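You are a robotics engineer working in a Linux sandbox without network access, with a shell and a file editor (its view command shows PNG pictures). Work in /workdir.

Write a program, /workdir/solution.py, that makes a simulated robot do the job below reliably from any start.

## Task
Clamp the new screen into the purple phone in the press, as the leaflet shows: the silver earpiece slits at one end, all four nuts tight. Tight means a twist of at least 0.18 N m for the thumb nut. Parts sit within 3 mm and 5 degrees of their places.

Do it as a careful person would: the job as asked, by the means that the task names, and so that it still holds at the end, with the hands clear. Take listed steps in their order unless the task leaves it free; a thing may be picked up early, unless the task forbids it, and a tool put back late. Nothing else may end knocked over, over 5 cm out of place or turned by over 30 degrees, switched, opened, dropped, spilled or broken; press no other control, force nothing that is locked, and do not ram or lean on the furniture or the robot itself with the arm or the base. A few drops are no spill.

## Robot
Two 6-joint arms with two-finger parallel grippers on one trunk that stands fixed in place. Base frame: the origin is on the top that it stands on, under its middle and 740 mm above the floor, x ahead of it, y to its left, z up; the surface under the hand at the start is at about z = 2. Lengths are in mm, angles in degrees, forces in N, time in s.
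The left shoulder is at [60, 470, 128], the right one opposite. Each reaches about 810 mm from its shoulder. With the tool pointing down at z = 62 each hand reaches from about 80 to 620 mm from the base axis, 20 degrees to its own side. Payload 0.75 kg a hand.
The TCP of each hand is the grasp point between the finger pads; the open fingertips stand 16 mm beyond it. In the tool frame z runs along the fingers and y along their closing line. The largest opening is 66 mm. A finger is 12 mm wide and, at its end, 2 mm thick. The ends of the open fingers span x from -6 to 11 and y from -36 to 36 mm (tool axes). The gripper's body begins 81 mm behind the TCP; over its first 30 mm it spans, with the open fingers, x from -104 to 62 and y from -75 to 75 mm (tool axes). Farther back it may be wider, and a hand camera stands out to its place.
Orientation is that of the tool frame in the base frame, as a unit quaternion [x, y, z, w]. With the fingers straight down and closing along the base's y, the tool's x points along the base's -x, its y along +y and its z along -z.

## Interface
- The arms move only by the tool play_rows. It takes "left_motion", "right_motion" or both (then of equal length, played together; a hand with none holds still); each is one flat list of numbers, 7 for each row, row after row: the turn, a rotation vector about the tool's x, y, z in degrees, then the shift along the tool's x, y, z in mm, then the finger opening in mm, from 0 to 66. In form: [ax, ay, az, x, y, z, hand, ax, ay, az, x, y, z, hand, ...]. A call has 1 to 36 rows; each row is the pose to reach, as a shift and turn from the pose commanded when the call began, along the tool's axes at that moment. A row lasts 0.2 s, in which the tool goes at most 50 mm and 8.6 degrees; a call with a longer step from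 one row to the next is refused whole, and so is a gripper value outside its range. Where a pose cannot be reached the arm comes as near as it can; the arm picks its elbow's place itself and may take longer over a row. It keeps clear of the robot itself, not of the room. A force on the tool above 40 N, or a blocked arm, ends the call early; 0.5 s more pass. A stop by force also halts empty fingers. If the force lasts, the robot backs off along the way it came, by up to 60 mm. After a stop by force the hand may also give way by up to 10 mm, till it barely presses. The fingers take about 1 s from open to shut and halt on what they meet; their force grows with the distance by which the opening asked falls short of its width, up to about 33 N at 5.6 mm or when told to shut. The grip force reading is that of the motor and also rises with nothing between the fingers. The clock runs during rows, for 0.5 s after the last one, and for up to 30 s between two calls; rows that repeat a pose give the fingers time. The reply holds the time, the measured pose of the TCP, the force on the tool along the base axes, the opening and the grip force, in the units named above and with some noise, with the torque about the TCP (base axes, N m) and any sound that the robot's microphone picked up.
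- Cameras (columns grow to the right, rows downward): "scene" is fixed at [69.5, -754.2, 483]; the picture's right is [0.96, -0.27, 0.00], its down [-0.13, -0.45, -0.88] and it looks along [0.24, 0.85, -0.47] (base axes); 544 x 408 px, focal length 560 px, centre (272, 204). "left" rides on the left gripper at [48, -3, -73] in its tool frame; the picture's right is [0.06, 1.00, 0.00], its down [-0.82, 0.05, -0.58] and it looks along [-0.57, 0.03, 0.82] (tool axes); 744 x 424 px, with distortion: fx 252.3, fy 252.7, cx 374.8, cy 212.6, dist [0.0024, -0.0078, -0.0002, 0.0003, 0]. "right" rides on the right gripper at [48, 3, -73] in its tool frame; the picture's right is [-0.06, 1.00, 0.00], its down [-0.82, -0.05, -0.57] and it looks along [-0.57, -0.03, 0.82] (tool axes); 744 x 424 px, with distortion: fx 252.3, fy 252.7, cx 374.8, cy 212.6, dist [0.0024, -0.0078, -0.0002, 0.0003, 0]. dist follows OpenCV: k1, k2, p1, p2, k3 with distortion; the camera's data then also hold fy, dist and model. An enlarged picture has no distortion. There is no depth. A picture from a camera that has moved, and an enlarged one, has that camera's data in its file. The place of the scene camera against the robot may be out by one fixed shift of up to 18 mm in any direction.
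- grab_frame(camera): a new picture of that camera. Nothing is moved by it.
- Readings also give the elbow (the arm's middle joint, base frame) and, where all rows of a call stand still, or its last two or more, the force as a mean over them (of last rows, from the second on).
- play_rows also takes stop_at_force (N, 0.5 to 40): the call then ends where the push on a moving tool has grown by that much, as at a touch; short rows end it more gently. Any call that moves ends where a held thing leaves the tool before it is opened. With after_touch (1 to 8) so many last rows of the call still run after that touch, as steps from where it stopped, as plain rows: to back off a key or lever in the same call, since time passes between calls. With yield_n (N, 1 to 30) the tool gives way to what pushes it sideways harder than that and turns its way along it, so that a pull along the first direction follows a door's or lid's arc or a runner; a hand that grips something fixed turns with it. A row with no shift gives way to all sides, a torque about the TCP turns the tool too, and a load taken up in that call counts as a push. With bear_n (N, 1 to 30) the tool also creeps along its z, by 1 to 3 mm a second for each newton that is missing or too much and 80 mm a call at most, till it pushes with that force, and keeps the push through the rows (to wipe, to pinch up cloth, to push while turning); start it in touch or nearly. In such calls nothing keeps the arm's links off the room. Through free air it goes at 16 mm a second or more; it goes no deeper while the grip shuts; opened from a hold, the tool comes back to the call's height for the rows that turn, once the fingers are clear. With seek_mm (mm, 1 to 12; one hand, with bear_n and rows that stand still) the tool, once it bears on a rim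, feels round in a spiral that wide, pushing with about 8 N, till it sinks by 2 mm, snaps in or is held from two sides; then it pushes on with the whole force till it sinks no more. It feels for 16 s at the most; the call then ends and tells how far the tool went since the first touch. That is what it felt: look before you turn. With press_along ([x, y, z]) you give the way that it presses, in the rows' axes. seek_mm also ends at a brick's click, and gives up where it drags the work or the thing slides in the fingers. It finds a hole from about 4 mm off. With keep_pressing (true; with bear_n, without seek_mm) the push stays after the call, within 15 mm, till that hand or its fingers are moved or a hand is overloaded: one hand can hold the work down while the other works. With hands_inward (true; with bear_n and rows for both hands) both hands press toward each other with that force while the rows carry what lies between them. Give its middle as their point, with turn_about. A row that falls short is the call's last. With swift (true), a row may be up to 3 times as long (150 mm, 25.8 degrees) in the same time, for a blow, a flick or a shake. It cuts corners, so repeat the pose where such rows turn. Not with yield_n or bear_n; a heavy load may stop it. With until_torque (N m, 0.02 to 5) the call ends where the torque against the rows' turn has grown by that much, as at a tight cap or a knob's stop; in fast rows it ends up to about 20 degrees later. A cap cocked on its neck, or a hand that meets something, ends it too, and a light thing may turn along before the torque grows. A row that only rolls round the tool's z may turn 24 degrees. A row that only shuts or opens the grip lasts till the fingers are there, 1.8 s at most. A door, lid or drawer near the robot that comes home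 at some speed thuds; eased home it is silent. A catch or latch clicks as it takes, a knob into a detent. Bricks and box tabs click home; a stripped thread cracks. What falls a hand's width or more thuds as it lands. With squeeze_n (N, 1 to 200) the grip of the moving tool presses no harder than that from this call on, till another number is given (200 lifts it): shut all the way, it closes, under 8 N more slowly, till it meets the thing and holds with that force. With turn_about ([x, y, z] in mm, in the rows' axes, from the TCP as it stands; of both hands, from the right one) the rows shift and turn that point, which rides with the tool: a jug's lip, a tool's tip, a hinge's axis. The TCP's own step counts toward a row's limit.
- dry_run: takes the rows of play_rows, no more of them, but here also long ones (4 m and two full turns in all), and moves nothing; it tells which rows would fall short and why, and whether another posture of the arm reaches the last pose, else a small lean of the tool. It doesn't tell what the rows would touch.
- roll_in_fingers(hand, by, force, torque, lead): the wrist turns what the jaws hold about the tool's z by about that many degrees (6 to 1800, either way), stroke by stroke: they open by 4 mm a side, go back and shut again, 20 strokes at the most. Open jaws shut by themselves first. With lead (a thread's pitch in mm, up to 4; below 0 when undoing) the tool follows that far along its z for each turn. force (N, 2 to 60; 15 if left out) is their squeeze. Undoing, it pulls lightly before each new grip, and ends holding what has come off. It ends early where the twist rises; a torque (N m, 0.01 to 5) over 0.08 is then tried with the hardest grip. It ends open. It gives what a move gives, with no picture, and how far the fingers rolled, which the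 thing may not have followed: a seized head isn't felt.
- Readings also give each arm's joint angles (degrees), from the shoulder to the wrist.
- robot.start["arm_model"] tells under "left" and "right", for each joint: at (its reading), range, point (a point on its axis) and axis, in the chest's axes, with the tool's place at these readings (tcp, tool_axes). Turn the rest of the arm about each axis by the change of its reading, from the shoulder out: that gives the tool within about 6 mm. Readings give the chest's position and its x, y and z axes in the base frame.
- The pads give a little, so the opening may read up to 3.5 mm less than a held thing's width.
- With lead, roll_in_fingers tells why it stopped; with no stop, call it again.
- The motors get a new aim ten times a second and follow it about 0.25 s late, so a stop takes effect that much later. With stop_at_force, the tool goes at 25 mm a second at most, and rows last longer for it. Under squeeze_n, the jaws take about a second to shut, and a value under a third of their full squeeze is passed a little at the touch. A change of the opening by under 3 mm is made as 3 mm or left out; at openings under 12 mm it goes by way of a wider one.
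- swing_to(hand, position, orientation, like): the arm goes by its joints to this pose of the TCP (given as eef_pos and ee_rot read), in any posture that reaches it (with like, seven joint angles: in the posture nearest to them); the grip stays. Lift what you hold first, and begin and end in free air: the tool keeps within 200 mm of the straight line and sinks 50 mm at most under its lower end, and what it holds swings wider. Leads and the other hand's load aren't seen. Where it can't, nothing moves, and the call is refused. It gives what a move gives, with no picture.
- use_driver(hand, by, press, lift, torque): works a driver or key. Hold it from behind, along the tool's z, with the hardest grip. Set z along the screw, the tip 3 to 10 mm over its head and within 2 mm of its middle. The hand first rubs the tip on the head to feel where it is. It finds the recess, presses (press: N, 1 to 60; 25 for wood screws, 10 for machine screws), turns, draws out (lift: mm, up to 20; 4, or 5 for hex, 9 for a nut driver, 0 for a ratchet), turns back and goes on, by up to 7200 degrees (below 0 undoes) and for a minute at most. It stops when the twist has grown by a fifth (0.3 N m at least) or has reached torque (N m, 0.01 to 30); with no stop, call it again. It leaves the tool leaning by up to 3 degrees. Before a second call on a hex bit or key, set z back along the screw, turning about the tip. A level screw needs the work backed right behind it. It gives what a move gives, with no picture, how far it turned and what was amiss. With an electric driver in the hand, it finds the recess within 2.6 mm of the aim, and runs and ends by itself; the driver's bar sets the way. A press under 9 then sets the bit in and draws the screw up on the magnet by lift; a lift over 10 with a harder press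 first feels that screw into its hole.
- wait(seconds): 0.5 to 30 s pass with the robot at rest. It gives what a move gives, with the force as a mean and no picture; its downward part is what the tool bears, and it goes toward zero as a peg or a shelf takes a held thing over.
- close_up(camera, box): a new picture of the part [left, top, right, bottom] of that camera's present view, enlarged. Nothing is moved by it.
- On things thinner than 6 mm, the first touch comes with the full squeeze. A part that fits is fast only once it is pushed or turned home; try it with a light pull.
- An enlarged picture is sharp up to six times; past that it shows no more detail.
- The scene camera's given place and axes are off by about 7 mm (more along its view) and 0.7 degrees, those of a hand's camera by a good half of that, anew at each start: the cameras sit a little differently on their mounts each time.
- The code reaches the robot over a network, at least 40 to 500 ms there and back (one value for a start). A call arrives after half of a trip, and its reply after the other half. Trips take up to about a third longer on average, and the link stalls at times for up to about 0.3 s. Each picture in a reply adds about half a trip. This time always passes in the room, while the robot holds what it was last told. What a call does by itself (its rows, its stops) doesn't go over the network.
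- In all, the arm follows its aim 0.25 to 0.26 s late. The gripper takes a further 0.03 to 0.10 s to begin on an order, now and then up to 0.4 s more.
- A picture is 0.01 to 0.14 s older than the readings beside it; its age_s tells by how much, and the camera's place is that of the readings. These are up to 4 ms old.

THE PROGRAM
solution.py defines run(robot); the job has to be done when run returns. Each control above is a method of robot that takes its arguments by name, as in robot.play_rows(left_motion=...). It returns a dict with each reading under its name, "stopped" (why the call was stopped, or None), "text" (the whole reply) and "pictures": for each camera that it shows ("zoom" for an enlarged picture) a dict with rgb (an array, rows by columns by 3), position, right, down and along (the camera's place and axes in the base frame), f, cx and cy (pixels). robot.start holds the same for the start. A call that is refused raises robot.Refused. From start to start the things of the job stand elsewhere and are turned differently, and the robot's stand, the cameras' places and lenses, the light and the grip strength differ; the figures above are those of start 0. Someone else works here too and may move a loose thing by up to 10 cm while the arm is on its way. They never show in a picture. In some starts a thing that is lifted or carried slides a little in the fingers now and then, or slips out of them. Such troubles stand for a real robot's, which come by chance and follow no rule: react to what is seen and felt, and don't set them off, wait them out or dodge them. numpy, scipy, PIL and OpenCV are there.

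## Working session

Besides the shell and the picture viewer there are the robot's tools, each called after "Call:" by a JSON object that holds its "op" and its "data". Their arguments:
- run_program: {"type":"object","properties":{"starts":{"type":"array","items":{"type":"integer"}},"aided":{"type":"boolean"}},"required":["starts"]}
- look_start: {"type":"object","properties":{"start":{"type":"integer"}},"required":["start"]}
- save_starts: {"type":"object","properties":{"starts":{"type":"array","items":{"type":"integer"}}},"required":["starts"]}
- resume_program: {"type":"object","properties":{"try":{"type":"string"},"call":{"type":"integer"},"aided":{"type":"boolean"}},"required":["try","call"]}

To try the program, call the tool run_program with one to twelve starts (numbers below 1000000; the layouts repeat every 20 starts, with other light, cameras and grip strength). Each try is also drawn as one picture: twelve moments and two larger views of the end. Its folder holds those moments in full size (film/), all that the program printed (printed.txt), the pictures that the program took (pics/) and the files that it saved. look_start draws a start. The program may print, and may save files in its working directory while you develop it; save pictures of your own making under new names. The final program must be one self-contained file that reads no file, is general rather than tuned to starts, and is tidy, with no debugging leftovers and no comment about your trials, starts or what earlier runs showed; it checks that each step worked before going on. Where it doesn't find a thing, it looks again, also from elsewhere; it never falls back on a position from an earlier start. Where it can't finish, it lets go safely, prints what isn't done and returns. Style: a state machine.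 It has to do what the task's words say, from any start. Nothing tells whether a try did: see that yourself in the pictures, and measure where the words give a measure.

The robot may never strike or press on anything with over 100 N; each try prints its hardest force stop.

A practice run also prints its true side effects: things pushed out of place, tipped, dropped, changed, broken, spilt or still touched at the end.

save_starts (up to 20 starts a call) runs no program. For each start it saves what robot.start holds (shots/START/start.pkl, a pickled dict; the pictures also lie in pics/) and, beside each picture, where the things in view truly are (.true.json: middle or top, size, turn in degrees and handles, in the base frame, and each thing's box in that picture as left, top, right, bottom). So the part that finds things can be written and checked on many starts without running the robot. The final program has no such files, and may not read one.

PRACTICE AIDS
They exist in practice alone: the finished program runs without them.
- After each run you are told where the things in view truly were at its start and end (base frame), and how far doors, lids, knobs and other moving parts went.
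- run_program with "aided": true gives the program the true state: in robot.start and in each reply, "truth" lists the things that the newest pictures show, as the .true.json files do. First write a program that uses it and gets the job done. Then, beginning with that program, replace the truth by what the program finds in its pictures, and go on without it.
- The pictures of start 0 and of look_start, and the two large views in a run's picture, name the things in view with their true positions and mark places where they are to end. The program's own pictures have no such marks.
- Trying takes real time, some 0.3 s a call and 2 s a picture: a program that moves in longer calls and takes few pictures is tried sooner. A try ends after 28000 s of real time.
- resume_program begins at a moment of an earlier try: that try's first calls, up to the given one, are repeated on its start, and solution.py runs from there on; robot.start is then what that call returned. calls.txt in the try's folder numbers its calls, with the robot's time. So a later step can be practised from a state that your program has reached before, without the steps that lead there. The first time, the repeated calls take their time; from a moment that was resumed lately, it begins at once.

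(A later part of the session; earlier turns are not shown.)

Call:
{"op": "resume_program", "data": {"try": "026_start30", "call": 784}}

```text
start 30: the program ran to its end; ended at 2162 s after 415 calls; force stops 0; side effects: none; picture: runs/028_start30/film.png
truly, at the start (base frame, mm): corner stop middle [154.0, -61.0, 8.0], turned 108.0 degrees; corner stop middle [399.0, 196.0, 8.0], turned 37.0 degrees; corner stop middle [267.0, 267.0, 8.0], turned -147.0 degrees; corner stop middle [131.0, 269.0, 8.0], turned 71.0 degrees; base pad middle [324.0, 154.0, 12.0], turned -88.0 degrees; glued phone body middle [292.0, 376.0, 6.0], turned -79.0 degrees; new screen middle [320.0, 8.0, 10.0], turned -90.0 degrees; top pad middle [312.0, -191.0, 6.0], turned -97.0 degrees; pressure plate middle [136.0, -198.0, 20.0], turned -56.0 degrees; nylon spacer middle [389.0, 303.0, 7.0], turned 145.0 degrees; nylon spacer middle [380.0, 352.0, 7.0], turned 163.0 degrees; nylon spacer middle [200.0, 325.0, 7.0], turned 149.0 degrees; nylon spacer middle [382.0, -213.0, 7.0], turned -136.0 degrees; thumb nut middle [388.0, 78.0, 9.0], turned -156.0 degrees; thumb nut middle [411.0, -4.0, 9.0], turned -90.0 degrees; thumb nut middle [382.0, -62.0, 9.0], turned -45.0 degrees
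truly, at the end (base frame, mm): corner stop middle [169.0, 144.0, 24.0], turned 90.0 degrees; corner stop middle [231.0, 15.0, 24.0], turned -90.0 degrees; corner stop middle [169.0, 16.0, 24.0], turned 179.0 degrees; corner stop middle [232.0, 144.0, 24.0], turned 0.0 degrees; base pad middle [201.0, 81.0, 20.0], turned -90.0 degrees; glued phone body middle [201.0, 80.0, 27.0], turned -90.0 degrees; new screen middle [201.0, 79.0, 30.0], turned -90.0 degrees; top pad middle [200.0, 78.0, 35.0], turned -90.0 degrees; pressure plate middle [199.0, 79.0, 57.0], turned -90.0 degrees; nylon spacer middle [154.0, 111.0, 55.0], turned 101.0 degrees; nylon spacer middle [246.0, 48.0, 54.0], turned -13.0 degrees; nylon spacer middle [154.0, 47.0, 54.0], turned -117.0 degrees; thumb nut middle [154.0, 112.0, 67.0], turned 44.0 degrees; thumb nut middle [154.0, 48.0, 66.0], turned -88.0 degrees; thumb nut middle [246.0, 48.0, 66.0], turned 6.0 degrees; press base middle [200.0, 80.0, 35.0], turned -90.0 degrees
.1
2 (np.float64(89.66908103871387), False) 0.12
1 (np.float64(89.38785799398758), False) 0.18
3 (np.float64(89.56746130249677), False) 0.08
N0 7,0 h-0.34 z51.9 w21.5: 13/-15/-0 12/-15/0 17/-15/0 15/-15/0 15/-15/0 15/-15/-0 18/-15/-0 16/-15/-0 16/-15/-0 19/-15/-0 27/-15/-0 33/-15/-0 41/-15/-0 49/-12/0 turned 139 
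N2 7,0 h-0.46 z52.1 w23.5: 18/5/0 16/5/0 19/5/0 13/5/0 17/5/0 21/5/0 14/0/0 9/-15/-0 24/-15/0 26/-15/0 24/-15/0 32/-15/0 36/-15/1 41/-15/1 turned 139 
N1 7,0 h0.16 z51.4 w23.0: 6/-2/0 7/-15/-0 38/-10/-1 32/-2/-1 19/-2/-1 12/-10/-1 35/-20/-2 39/-8/-2 27/-2/-2 20/-5/-1 6/-18/-1 43/-12/-0 35/-5/-0 25/-5/-0 turned 139 
N3 7,0 h-0.58 z50.8 w21.2: 11/-18/-0 10/-18/0 11/-18/0 17/-18/1 28/-18/1 44/-15/1 41/-8/3 19/-5/6 turned 80 
N0 7,3 h-0.66 z51.1 w22.2: 35/-15/-0 35/-5/-2 27/0/-3 19/0/-3 14/-10/-3 46/-15/-4 turned 59 
N2 7,3 h-0.69 z51.5 w23.2: 16/0/-0 7/-12/-2 43/-10/-3 41/-2/-4 turned 39 
N1 7,3 h-0.10 z51.5 w23.2: 17/-2/-1 9/-15/-1 37/-10/-1 31/0/-2 29/0/-4 turned 50 
N3 7,3 h-0.65 z50.5 w22.0: 24/-2/-1 21/0/-2 13/-8/-4 turned 30 
N0 7,5 h-0.49 z50.7 w22.2: 41/-15/-1 36/-5/-1 22/0/-3 2/-5/-5 turned 40 
N2 7,5 h-0.58 z52.3 w23.5: 16/2/-1 12/-10/-3 39/-12/-4 turned 29 
N1 7,5 h-0.21 z50.9 w23.0: 11/-5/-1 3/-18/-2 39/-12/-4 turned 29 
N3 7,5 h-0.62 z51.9 w23.5: 11/0/0 0/-10/-1 41/-8/-2 29/0/-3 23/2/-3 9/-10/-5 turned 60 
N0 3,4 h-0.81 z55.4 w24.0: 33/2/-1 39/10/-2 27/18/-4 turned 30 
N2 3,4 h-0.59 z55.6 w24.8: 22/18/-1 8/5/-2 37/5/-4 turned 29 
N1 3,4 h-0.02 z56.1 w25.0: 11/15/-0 18/2/-2 31/5/-3 8/-40/-11 turned 40 
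N3 3,4 h-0.68 z53.4 w25.0: 11/15/0 9/2/-1 33/8/-2 34/15/-4 turned 39 
N0 7,0 h-1.04 z50.7 w22.2: 42/-18/0 41/-5/2 34/0/4 turned 29 
N2 7,0 h-0.74 z52.4 w22.8: 38/-12/1 41/0/1 30/5/0 18/2/-0 7/-8/-1 43/-10/-1 40/0/-2 27/2/-3 15/0/-4 turned 89 
N1 7,0 h0.06 z51.5 w23.2: 15/-2/1 5/-15/1 46/-10/2 40/-2/4 turned 39 
N3 7,0 h-0.48 z52.7 w23.8: 15/2/1 5/-10/0 43/-5/1 30/2/0 22/5/-0 6/-5/-1 28/-15/-2 39/-5/-3 33/0/-3 22/0/-3 7/-10/-1 33/-10/-1 35/0/-1 24/2/-2 turned 139 
N0 7,3 h-0.80 z49.2 w21.8: 35/-20/0 35/-10/-1 21/-5/-2 16/-5/-3 11/-15/-3 33/-20/-4 turned 59 
N2 7,3 h-0.57 z51.6 w22.5: 24/-15/-0 38/-10/-0 27/0/-1 20/0/-2 11/-2/-3 17/-15/-5 turned 60 
N1 7,3 h-0.06 z52.3 w23.2: 15/0/0 -3/-12/1 42/-8/1 34/0/1 22/0/-0 10/-8/-1 35/-15/-2 27/-5/-3 28/0/-3 21/-2/-3 8/-15/-2 46/-10/-1 37/0/-0 25/0/-0 turned 139 
N3 7,3 h-0.68 z51.8 w23.5: 11/2/-1 5/-8/-2 24/-15/-3 22/-15/-3 25/-15/-3 25/-12/-3 29/-10/-4 turned 69 
calls 1199 sim 2162 real 2254 cpu 5
```

```bash
cd /workdir && ls && wc -l src/*.py && cat build.py && cat src/a_geom.py src/b_shapes.py
```

```text
build.py
dev
exp
pics
runs
shots
solution.py
src
src_bak_ctx
start0
tmp
   96 src/a_geom.py
   89 src/b_shapes.py
  194 src/c_vision.py
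  297 src/d_arm.py
  215 src/e_parts.py
  202 src/f_bench.py
  100 src/g_plan.py
  413 src/h_job.py
 1606 total
"""build.py [final] | [resume RUN CALL STATE] [set 'python code'] [exp file]"""
import sys, glob, pickle, base64, zlib
src = '\n\n'.join(open(f).read().rstrip('\n') + '\n' for f in sorted(glob.glob('/workdir/src/*.py')))
a = sys.argv[1:]
if a[:1] != ['final']:
    settings = ''
    while a:
        if a[0] == 'resume':
            d = glob.glob(f'/workdir/runs/{a[1]}*')[0]; cps = pickle.load(open(d + '/dev.pkl', 'rb'))['cps']
            key = next(k for k in cps if k[0] == int(a[2]) and (k[1] == a[3] or not any(j == (int(a[2]), a[3]) for j in cps)))
            log = pickle.load(open(d + '/dev.pkl', 'rb'))['log']; last = [r for c, n, kw, r in log if c <= key[0] and 'left_eef_pos' in r][-1]
            settings += f'RESUME.append(({key[0]}, {a[3]!r}, {base64.b64encode(zlib.compress(cps[key]))!r}, {last["left_eef_pos"] + last["right_eef_pos"] + [last["t"]]!r}))\n'; print(d, key); a = a[4:]
        elif a[0] == 'set': settings += a[1] + '\n'; a = a[2:]
        elif a[0] == 'exp': settings += open(a[1]).read() + '\n'; a = a[2:]
    src += open('/workdir/dev/wrap.py').read().replace('#SETTINGS', settings)
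compile(src, 'solution.py', 'exec'); open('/workdir/solution.py', 'w').write(src); print(len(src.splitlines()), 'lines')
"""Clamps a new screen into a phone in a screen press, with two arms and their hand cameras.

Lengths are in mm and angles in degrees. A pose is a 4 x 4 matrix. The world frame is the robot's
base frame; a part's frame lies in the middle of its underside (for a corner stop, under its hole).
"""
import itertools

import cv2
import numpy as np
from scipy.spatial.transform import Rotation


# ---------------------------------------------------------------------------------------------
# Geometry
# ---------------------------------------------------------------------------------------------

def rx(angle):
    c, s = np.cos(np.radians(angle)), np.sin(np.radians(angle))
    return np.array([[1, 0, 0], [0, c, -s], [0, s, c]])


def ry(angle):
    c, s = np.cos(np.radians(angle)), np.sin(np.radians(angle))
    return np.array([[c, 0, s], [0, 1, 0], [-s, 0, c]])


def rz(angle):
    c, s = np.cos(np.radians(angle)), np.sin(np.radians(angle))
    return np.array([[c, -s, 0], [s, c, 0], [0, 0, 1]])


def pose(rotation, position):
    result = np.eye(4)
    result[:3, :3], result[:3, 3] = rotation, position
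    return result


def flat(x=0.0, y=0.0, z=0.0, yaw=0.0):
    return pose(rz(yaw), (x, y, z))


def inverse(frame):
    return pose(frame[:3, :3].T, -frame[:3, :3].T @ frame[:3, 3])


def apply(frame, points):
    return np.asarray(points) @ frame[:3, :3].T + frame[:3, 3]


def turn_of(vector):
    return cv2.Rodrigues(np.radians(np.asarray(vector, float)))[0]


def vector_of(rotation):
    return Rotation.from_matrix(rotation).as_rotvec(degrees=True)


def nudged(frame, step):
    """The frame turned about its own origin by step[:3] and shifted by step[3:], in outer axes."""
    return pose(turn_of(step[:3]) @ frame[:3, :3], frame[:3, 3] + step[3:])


def gap_between(frame, other):
    """The step that `nudged` needs to take `other` to `frame`."""
    return np.r_[vector_of(frame[:3, :3] @ other[:3, :3].T), frame[:3, 3] - other[:3, 3]]


def raised(frame, height):
    return flat(z=height) @ frame


def yaw_of(frame):
    return np.degrees(np.arctan2(frame[1, 0] - frame[0, 1], frame[0, 0] + frame[1, 1]))


def tilt_of(frame):
    return np.degrees(np.arccos(np.clip(frame[2, 2], -1, 1)))


def levelled(frame):
    return flat(*frame[:3, 3], yaw_of(frame))


def wrapped(angle, period=360.0):
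    return (angle + period / 2) % period - period / 2


def unit(vectors):
    return vectors / (np.linalg.norm(vectors, axis=-1, keepdims=True) + 1e-12)


def hand_down(position, yaw, lean=0.0):
    """Tool pose with the fingers down and the camera looking toward yaw; lean tips the fingers that way."""
    return pose(rz(yaw) @ ry(180 - lean), position)


# ---------------------------------------------------------------------------------------------
# Shapes: the edges that a camera can see of a thing, and the solids that hide what lies behind
# ---------------------------------------------------------------------------------------------

UP = np.array([0.0, 0.0, 1.0])


def rounded(length, width, radius, centre=(0, 0), steps=4):
    """Outline of a rectangle with round corners, counter-clockwise."""
    corners = []
    for k, (sx, sy) in enumerate(((1, 1), (-1, 1), (-1, -1), (1, -1))):
        for angle in np.radians(90 * k + np.linspace(0, 90, steps + 1 if radius else 1)):
            corners.append((sx * (length / 2 - radius) + radius * np.cos(angle),
                            sy * (width / 2 - radius) + radius * np.sin(angle)))
    return np.array(corners) + centre


def polygon(radius, sides, centre=(0, 0)):
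    """Outline of a regular polygon with a flat side facing x."""
    angles = (np.arange(sides) + 0.5) * 2 * np.pi / sides
    return radius * np.c_[np.cos(angles), np.sin(angles)] + centre


class Shape:
    """Edge points, each with the normals of its two faces, and convex solids.

    tint, if given, tests the colours just inside and just outside the edges of the top face.
    """

    def __init__(self, middle=(0, 0, 0), tint=None):
        self.middle, self.tint = np.array(middle, float), tint
        self.points, self.tangents, self.faces = np.zeros((0, 3)), np.zeros((0, 3)), np.zeros((0, 2, 3))
        self.line, self.rim_only, self.group = np.zeros(0, bool), np.zeros(0, bool), np.zeros(0, 'U8')
        self.solids = []

    def edge(self, start, end, faces, spacing, group='', line=False, rim_only=False):
        start, end = np.array(start, float), np.array(end, float)
        count = max(1, int(np.linalg.norm(end - start) / spacing))
        shares = (np.arange(count) + 0.5) / count
        self.points = np.r_[self.points, start + shares[:, None] * (end - start)]
        self.tangents = np.r_[self.tangents, [unit(end - start)] * count]
        self.faces = np.r_[self.faces, [faces] * count]
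        self.line = np.r_[self.line, [line] * count]
        self.rim_only = np.r_[self.rim_only, [rim_only] * count]
        self.group = np.r_[self.group, [group] * count]
        return self

    def ring(self, outline, height, spacing, kind='top', group=''):
        """Edges round an outline: the 'top' or 'foot' of a prism, a 'mark' on a face or a drawn 'line'."""
        for a, b in zip(outline, np.roll(outline, -1, 0)):
            if np.linalg.norm(b - a) > 0.01:
                side = unit(np.array([b[1] - a[1], a[0] - b[0], 0]))
                faces = {'top': (UP, side), 'foot': (side, side)}.get(kind, (UP, UP))
                self.edge((*a, height), (*b, height), faces, spacing, group or kind, line=kind == 'line')
        return self

    def walls(self, outline, bottom, top, spacing, group='wall'):
        """The upright edges of a prism, which count where they are its outline in the picture."""
        sides = np.roll(outline, -1, 0) - outline
        normals = unit(np.c_[sides[:, 1], -sides[:, 0], 0 * sides[:, 0]])
        for corner, faces in zip(outline, zip(np.roll(normals, 1, 0), normals)):
            self.edge((*corner, bottom), (*corner, top), faces, spacing, group, rim_only=True)
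        return self

    def solid(self, outline, bottom, top):
        sides = np.roll(outline, -1, 0) - outline
        normals = unit(np.c_[sides[:, 1], -sides[:, 0], 0 * sides[:, 0]])
        offsets = (normals[:, :2] * outline).sum(1)
        self.solids.append((np.r_[normals, [UP, -UP]], np.r_[offsets, top, -bottom] - 0.05))
        return self

    def prism(self, outline, bottom, top, spacing):
        return self.ring(outline, top, spacing).ring(outline, bottom, spacing, 'foot').solid(outline, bottom, top)

    @property
    def radius(self):
        return np.linalg.norm(self.points - self.middle, axis=1).max()

    def visible_from(self, eye):
        facing = np.einsum('nfk,nk->nf', self.faces, unit(eye - self.points))
        seen = np.where(self.rim_only, facing[:, 0] * facing[:, 1] < 0, facing.max(1) > 0.08)
        seen[seen] = ~hidden(self.points[seen], eye, self.solids)
        return seen

    def solids_at(self, frame, margin=0.0):
        turned = [(normals @ frame[:3, :3].T, offsets) for normals, offsets in self.solids]
        return [(normals, offsets + normals @ frame[:3, 3] + margin) for normals, offsets in turned]
```

```bash
cd /workdir && cat src/h_job.py | head -420
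```

```text
# ---------------------------------------------------------------------------------------------
# The job
# ---------------------------------------------------------------------------------------------

MOST_SETBACKS, MOST_SEARCHES, MOST_TRIES, MOST_STROKES, MOST_ROUNDS = 40, 3, 3, 12, 12

# Views of the press for an arm's calibration: bearing from the shoulder's side, distance, height.
PRESS_VIEWS = ((0, 150, 260), (0, 215, 140), (55, 150, 150), (125, 70, 150), (0, 60, 125), (-55, 140, 150), (-125, 70, 190))
SURVEY_SPOTS = ((-20, 240), (150, 240), (160, 60), (160, -90), (150, -230), (-20, -230), (-90, 0))

# Limits to a part's misplacement: what is aimed at, and what the task allows.
WELL_PLACED, PLACED = (2.2, 2.2, 3.0, 3.0), (3.0, 3.0, 5.0, 5.0)

CROSSWISE, NUT_GAP, WOUND_BACK, WOUND_UP = (0, 2, 1, 3), 38.0, -150.0, 165.0
SNUG_TORQUE, TIGHT_TORQUE = 0.12, 0.22


class Job:
    """The state machine. Each state is a method that returns the next one, or None at the end."""

    def __init__(self, robot):
        self.robot = robot
        self.arms = [Arm(robot, 'left'), Arm(robot, 'right')]
        self.bench = Bench(self.arms, flat(250, 60, PRESS_TOP))
        self.calibrated, self.setbacks, self.searches = False, 0, 0
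        self.carry, self.holding, self.target, self.source = None, False, None, None
        self.strokes, self.run_down_nuts, self.tight_nuts, self.rounds = 0, set(), set(), 0

    def run(self, state=None):
        state = state or self.prepare
        while state:
            try:
                state = state()
            except (Setback, self.robot.Refused) as trouble:
                print(f'Setback in {state.__name__}: {trouble}')
                self.setbacks += 1
                state = self.recover if self.setbacks < MOST_SETBACKS + 5 else None
        self.report()

    @property
    def at_hand(self):
        """The arm at work, the part that it deals with and that part's kind."""
        return self.carry.arm, self.carry.part, self.carry.part.kind

    # Getting to know the bench

    def prepare(self):
        for arm in self.arms:
            arm.errors = np.zeros(len(ERROR_SPREAD))
            arm.follow(np.linspace(arm.q, arm.joints_for(self.bench.resting_pose(arm)), 12)[1:])
        for arm in self.arms:
            for opening in (40, 60, 24, 50):
                arm.set_fingers(opening)
                if arm.find_fingers():
                    break
            else:
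                raise Setback(f'the {arm.name} camera does not show the fingers')
        return self.measure_arms

    def measure_arms(self):
        """Looks at the press from all round with each arm, and learns the arms' errors from that."""
        bench, sightings = self.bench, []
        for arm in self.arms:
            bench.take_over(arm)
            arm.opening, overviews, found = WIDEST, [], 0
            for bearing, distance, height in PRESS_VIEWS:
                self.view_press(arm, bearing, distance, height if found else 260)
                sighting = self.sight_press(arm, *((30, 4, 12) if found else (60 if sightings else 160, 12, 24)))
                if sighting:
                    sightings.append(sighting)
                    found += 1
                    bench.set_station(calibrate(self.arms, sightings, bench.press))
                if height > 180:
                    overviews.append(arm.shoot())
            if found < 5:
                raise Setback(f'the {arm.name} camera has not seen the press often enough')
            bench.balance(arm, overviews)
        self.calibrated = True
        return self.survey

    def view_press(self, arm, bearing, distance, height):
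        """Goes to a view of the press, less far round it where the arm is too short or has no room."""
        centre = self.bench.origin
        lean = np.clip(np.degrees(np.arctan2(distance + 40, height + 70)) - 20, -15, 25)
        for share in (1, 0.85, 0.7, 0.55):
            toward = np.degrees(np.arctan2(*(centre - arm.shoulder)[1::-1])) + share * bearing * arm.side
            hand = hand_down(centre + rz(toward) @ (-distance, 0, height), toward, lean)
            if arm.reaches(hand) and clearance(hand, WIDEST, self.bench.obstacles()) > 10:
                break
        self.bench.travel(arm, self.bench.nearest_allowed(arm, hand))

    def sight_press(self, arm, radius, turn, rise):
        """A sighting of the press for the calibration, or None."""
        corners = list(itertools.product((-70 - radius, 70 + radius), (-100 - radius, 100 + radius), (0,)))
        shot = arm.shoot(apply(self.bench.press, corners))
        fit = search_press(shot, self.bench.press, radius, turn, rise,
                           lambda fit: fit.quality > 0.75 and fit.count > 70 and fit.share('line') > 0.5)
        if fit is None:
            return None
        doubt = np.linalg.inv(fit.information + 1e-6 * np.eye(6)) + np.diag([0.04] * 3 + [0.2] * 3) ** 2
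        return arm, arm.q, inverse(shot.camera) @ fit.frame, np.linalg.cholesky(np.linalg.inv(doubt)).T

    def survey(self):
        """Looks over the bench until all parts are known, each time from other sides."""
        for spot in SURVEY_SPOTS:
            if self.bench.missing(*LEAFLET_ORDER):
                self.bench.look_over(self.bench.origin + (*spot, 0), (0, 70, -70)[self.searches % 3])
        self.bench.disturbed = True
        self.searches += 1
        return self.choose

    def seek(self):
        """Forgets the part at hand, which is not where it should be, and looks for it round there."""
        bench, (_, part, kind) = self.bench, self.at_hand
        print(f'The {kind.name} is not where it should be.')
        spot = apply(part.frame_in(bench.press), kind.shape.middle)
        spot[2] = min(spot[2], 40)
        bench.parts.remove(part)
        self.carry, self.setbacks = None, self.setbacks + 1
        for turn in (0, 90):
            if bench.missing(kind):
                bench.look_over(spot, turn)
            if bench.missing(kind):
                bench.identify(bench.nearer_arm(spot), (kind,), spot, 10 + 0.6 * kind.shape.radius)
        return self.choose

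    # One trip of a part

    def choose(self):
        """Picks the next thing to do, in the leaflet's order."""
        kind = next((kind for kind in LEAFLET_ORDER if self.bench.open_places(kind)), None)
        self.carry = None
        if self.setbacks >= MOST_SETBACKS:
            return self.finish
        if kind is None:
            return self.run_down
        if self.bench.missing(kind) and self.searches < MOST_SEARCHES:
            return self.survey
        self.carry = next_carry(self.bench, kind)
        return self.approach if self.carry else self.finish

    def approach(self):
        arm, part, kind = self.at_hand
        planned, over_top = part.frame, kind.height - kind.tips
        self.bench.take_over(arm)
        arm.opening = min(kind.width + FINGER_ROOM, WIDEST)
        self.bench.travel(arm, self.bench.nearest_allowed(arm, raised(self.taking_pose(), over_top + 35)))
        if not self.see_part(14, 12):
            return self.seek
        if not part.inspected and self.bench.place_near(part) is not None:
            return self.inspect
        if (kind.misplacement(part.frame, planned) > (8, 9, 9, 8)).any():
            self.setbacks += 1
            return self.choose
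        arm.move(raised(self.taking_pose(), over_top + 9))
        if not self.see_part(4, 3):
            return self.seek
        arm.hover(raised(self.taking_pose(), over_top + 2), 1.0, tries=4)
        return self.grasp

    def see_part(self, radius, turn):
        """Finds the part anew within radius and turn of where it lay. Returns whether it is there."""
        arm, part, kind = self.at_hand
        shot = arm.shoot(kind.box(part.frame, radius + 4))
        shot.solids = PRESS.solids_at(self.bench.press) + self.bench.solids(without=part)
        fit = locate(shot, kind, part.frame, radius, turn)
        if fit.quality > 0.5:
            part.frame = fit.frame
        return fit.quality > 0.5

    def taking_pose(self):
        """The hand's pose for the grip; in the press, its tips stay over what the part sinks into."""
        _, part, kind = self.at_hand
        hand = part.stance @ self.carry.grip
        if kind.floor and self.bench.place_near(part) is not None:
            return raised(hand, max(PRESS_TOP + kind.places[0][2, 3] + kind.floor + 0.6 - hand[2, 3], 0))
        return hand

    def grasp(self):
        arm, part, kind = self.at_hand
        over = arm.lower(self.taking_pose(), np.clip(0.3 * (kind.height - kind.tips), 0.65, 1.5))
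        if over > 2.5:
            raise Setback(f'the fingers did not get down beside the {kind.name}')
        part.inspected = False
        arm.set_fingers(0, squeeze_n=kind.squeeze)
        if not kind.fills(arm.width):
            raise Setback(f'the fingers did not close on the {kind.name}')
        self.holding, self.source = True, part.stance
        self.carry.grip = raised(self.carry.grip, arm.hand[2, 3] - (part.stance @ self.carry.grip)[2, 3])
        rise = 20 if self.bench.place_near(part) is None else kind.entry + 8
        arm.move(self.bench.nearest_allowed(arm, raised(arm.hand, rise)), pace=6)
        return self.bring

    def bring(self):
        arm, _, kind = self.at_hand
        self.target = self.bench.press @ self.carry.goal @ self.carry.grip
        rise = 14 + kind.entry * (self.carry.place is not None)
        self.bench.travel(arm, self.bench.nearest_allowed(arm, raised(self.target, rise)))
        return self.put_down if self.carry.place is None else self.align

    def put_down(self):
        """Sets the part on a spot outside the press."""
        self.carry.arm.hover(raised(self.target, 5), 2.0, tries=2)
        self.carry.arm.sink(raised(self.target, -1.5), pace=2)
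        return self.release

    def align(self):
        """Brings the part right over its place, by what the camera shows of it and of the press."""
        arm, _, kind = self.at_hand
        for within in (1.0, 0.5):
            held = self.see_grip()
            press = self.see_press(arm.shoot(gap=kind.width), held)
            self.target = press @ self.carry.goal @ self.carry.grip
            if np.linalg.norm(gap_between(self.target, arm.hand)[3:5]) > 20:
                raise Setback('the press has moved')
            arm.hover(raised(self.target, kind.entry + 2.5), within)
        return self.insert

    def see_grip(self):
        """Finds anew how the part lies in the fingers, where it may have slid or swung. Returns its pose."""
        arm, _, kind = self.at_hand
        best = None
        for radius, swings in ((5, (0,)), (15, (0, 8, -8, 16, -16))):
            if best is None or best.quality < 0.65:
                shot = arm.shoot(kind.box(arm.hand @ inverse(self.carry.grip), radius + 1), gap=kind.width)
                fits = [locate(shot, kind, arm.hand @ pose(ry(swing), (0, 0, 0)) @ inverse(self.carry.grip),
                               radius, 0, (2, 2, 2, 2, 2, 2)) for swing in swings]
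                best = max(fits + [best] * (best is not None), key=lambda fit: fit.quality)
        if best.quality < 0.5:
            raise Setback(f'the {kind.name} is not seen in the fingers')
        self.carry.grip = inverse(best.frame) @ arm.hand
        return best.frame

    def see_press(self, shot, frame):
        """The press's pose as a shot shows it, behind the part at hand in the given pose."""
        bench, (_, part, kind) = self.bench, self.at_hand
        shot.solids = bench.solids(without=part, margin=1) + kind.shape.solids_at(frame, 1.5)
        fit = locate_press(shot, bench.press)
        if fit.quality < 0.5:
            shot.solids = kind.shape.solids_at(frame, 1.5)
            fit = search_press(shot, bench.press, 110, 20, 0, lambda fit: fit.share('top') > 0.75
                               and fit.spread.max() < 0.8 and abs(fit.frame[2, 3] - PRESS_TOP) < 2.5)
        if fit is None:
            raise Setback('the press is not seen where it stood')
        bench.press = flat(*fit.frame[:2, 3], PRESS_TOP, yaw_of(fit.frame))
        return fit.frame

    def insert(self):
        """Lowers the part into what guides it and then home, with a wiggle where it catches."""
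        arm, _, kind = self.at_hand
        home = max(kind.floor - self.carry.grip[2, 3], 0)
        for height in [kind.entry - 3.5] * (kind.entry > 5) + [home]:
            level = raised(self.target, height)
            arm.sink(raised(level, -1.5), pace=2)
            for sizes in ((1.5, 2), (2.5, 4), None):
                if arm.hand[2, 3] - level[2, 3] < (1.0 if height > home else min(0.55 * kind.entry, 2.5)):
                    break
                if sizes is None or kind is SCREEN:
                    raise Setback(f'the {kind.name} does not go in')
                arm.wiggle(*sizes)
        side, _, _, turn = kind.misplacement(*(hand @ inverse(self.carry.grip) for hand in (arm.hand, self.target)))
        if kind is SCREEN and self.carry.tries < MOST_TRIES and side + 0.7 * turn > 0.7:
            self.carry.tries += 1
            arm.move(raised(arm.hand, 8), pace=4)
            return self.align
        return self.release

    def release(self):
        arm, part, kind = self.at_hand
        arm.set_fingers(kind.width + 8)
        self.holding, part.frame = False, arm.hand @ inverse(self.carry.grip)
        return self.inspect

    def inspect(self):
        """Looks at how the part lies. It counts as placed where it sits well; else it is taken again."""
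        bench, (arm, part, kind) = self.bench, self.at_hand
        height = max(part.frame[2, 3] + kind.height + 15, 77)
        arm.move(bench.nearest_allowed(arm, raised(arm.hand, height - arm.hand[2, 3])), pace=8)
        if kind is SCREEN:
            arm.move(bench.nearest_allowed(arm, arm.hand @ flat(x=15)))
        if not (self.see_part(6, 6) or self.see_part(16, 18)):
            return self.seek
        place = bench.place_near(part)
        if place is not None:
            seen = inverse(self.see_press(arm.shoot(), part.frame)) @ part.frame
            goal = bench.place_for(kind, place)
            misplacement = kind.misplacement(seen, goal)
            well = self.screen_sits(goal) if kind is SCREEN else (misplacement < WELL_PLACED).all()
            if well or part.tries + 1 >= MOST_TRIES and (misplacement < PLACED).all():
                part.place, part.frame, self.searches = place, flat(*seen[:2, 3], goal[2, 3], yaw_of(seen)), 0
                return self.choose
            print(f'The {kind.name} does not sit well.')
            part.tries += 1
        part.inspected = True
        self.setbacks += self.carry.place is not None
        return self.choose

    def screen_sits(self, goal):
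        phone = self.bench.press @ goal @ inverse(SCREEN.places[0]) @ PHONE.places[0]
        return screen_seated(self.carry.arm.shoot(PHONE.box(phone, 5)), phone)

    # The nuts

    def run_down(self):
        """Gives the next nut one stroke, until each is just on its spacer."""
        place = next((place for place in CROSSWISE if place not in self.run_down_nuts), None)
        if place is None:
            return self.tighten
        if self.strokes >= MOST_STROKES:
            return self.finish
        height = self.reach_nut(place)
        if height is None:
            return self.seek
        wanted = 360 * (height - 0.1) / PITCH
        turned, snug = self.turn_nut(wanted, 22, SNUG_TORQUE, NUT.squeeze) if wanted > 45 else (0, False)
        self.strokes += 1
        if turned > wanted - 110 or snug and height - PITCH * turned / 360 < 2.5:
            self.run_down_nuts.add(place)
            self.strokes = 0
        return self.run_down

    def tighten(self):
        """One crosswise round over the nuts. They are tight when none of them turns any farther."""
        self.tight_nuts = set()
        self.rounds += 1
        for place in CROSSWISE:
            if self.reach_nut(place) is None:
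                return self.seek
            turned, stopped = self.turn_nut(90, 5, TIGHT_TORQUE, 200)
            if stopped and turned < 25:
                self.tight_nuts.add(place)
        return self.finish if len(self.tight_nuts) == len(BOLTS) or self.rounds >= MOST_ROUNDS else self.tighten

    def reach_nut(self, place):
        """Brings the open fingers round a nut. Returns how far it is over its seat, or None if it is gone."""
        bench, arm = self.bench, self.bench.nearer_arm(self.bench.press[:3, 3])
        nut = next(part for part in bench.parts if part.kind is NUT and part.place == place)
        self.carry, guess = Carry(0, arm, nut), nut.frame_in(bench.press)
        if np.linalg.norm(arm.hand[:3, 3] - guess[:3, 3]) > 14:
            bench.take_over(arm)
            arm.opening = NUT_GAP
            bench.travel(arm, raised(self.turning_pose(guess), 30))
        for radius in (4, 22):
            fit = locate(arm.shoot(NUT.box(guess, radius + 4)), NUT, guess, radius, 15, (2, 2, 3, 3, 3, 4))
            height = fit.frame[2, 3] - PRESS_TOP - NUT_SEAT
            if fit.quality > 0.55 and height > -5:
                bench.press = flat(*(fit.frame[:2, 3] - guess[:2, 3])) @ bench.press
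                nut.frame = flat(*nut.frame[:2, 3], NUT_SEAT + height)
                arm.hover(self.turning_pose(fit.frame), 1.0, tries=3)
                return height
        self.run_down_nuts.discard(place)
        return None

    def turning_pose(self, nut):
        """The hand's pose round a nut: deep, square to its flats, and with the wrist wound back."""
        hands = [hand_down(nut[:3, 3] - 3 * UP, yaw_of(nut) + yaw) for yaw in range(0, 360, NUT.period)]
        return min(hands, key=lambda hand: abs(self.carry.arm.joints_for(hand)[5] - WOUND_BACK))

    def turn_nut(self, most, pace, torque, squeeze):
        """Grips the nut, turns it, lets go and winds back. Returns the turn and whether the torque ended it."""
        arm = self.carry.arm
        arm.set_fingers(0, squeeze_n=squeeze)
        start = arm.q[5]
        stopped = NUT.fills(arm.width) and arm.roll(min(most, WOUND_UP - start), pace, dip=0.7, until_torque=torque)
        if not NUT.fills(arm.width):
            raise Setback('the fingers have no hold on the thumb nut')
        turned = arm.q[5] - start
        arm.set_fingers(NUT_GAP)
        back = NUT.period * round((arm.q[5] - WOUND_BACK) / NUT.period)
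        if back and arm.roll(-back):
            raise Setback('the open fingers met something while winding back')
        return turned, bool(stopped)

    # Setbacks, and the end

    def recover(self):
        """Lifts the hand clear. A part that it still holds is brought anew, or at last put back."""
        if not self.calibrated:
            return self.prepare if self.setbacks < MOST_TRIES else self.finish
        if self.carry is None:
            return self.choose
        bench, carry, (arm, part, kind) = self.bench, self.carry, self.at_hand
        bench.mishaps.append(arm.hand)
        if self.holding:
            arm.set_fingers(0)
        dropped = self.holding and arm.width < kind.width - 12
        if dropped:
            self.holding, part.frame = False, levelled(arm.hand @ inverse(carry.grip))
        if not self.holding:
            arm.set_fingers(kind.width + FINGER_ROOM)
        if arm.hand[2, 3] < TRAVEL_HEIGHT - 10:
            arm.move(bench.nearest_allowed(arm, raised(arm.hand, 20)), pace=6)
        if not self.holding:
            return self.seek if dropped else self.choose
        carry.tries += 1
        if carry.tries > MOST_TRIES or self.setbacks >= MOST_SETBACKS:
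            carry.goal, carry.place = inverse(bench.press) @ self.source, None
        return self.bring

    def finish(self):
        self.carry = None
        for arm in self.arms:
            self.bench.park(arm)

    def report(self):
        undone = [f'{len(self.bench.open_places(kind))} x {kind.name} to place'
                  for kind in LEAFLET_ORDER if self.bench.open_places(kind)]
        undone += [f'{len(BOLTS) - len(self.tight_nuts)} x {NUT.name} to tighten'] * (len(self.tight_nuts) < len(BOLTS))
        print('Not done: ' + ', '.join(undone) + '.' if undone else 'Done: the screen is clamped and all four nuts are tight.')


def run(robot):
    Job(robot).run()
```

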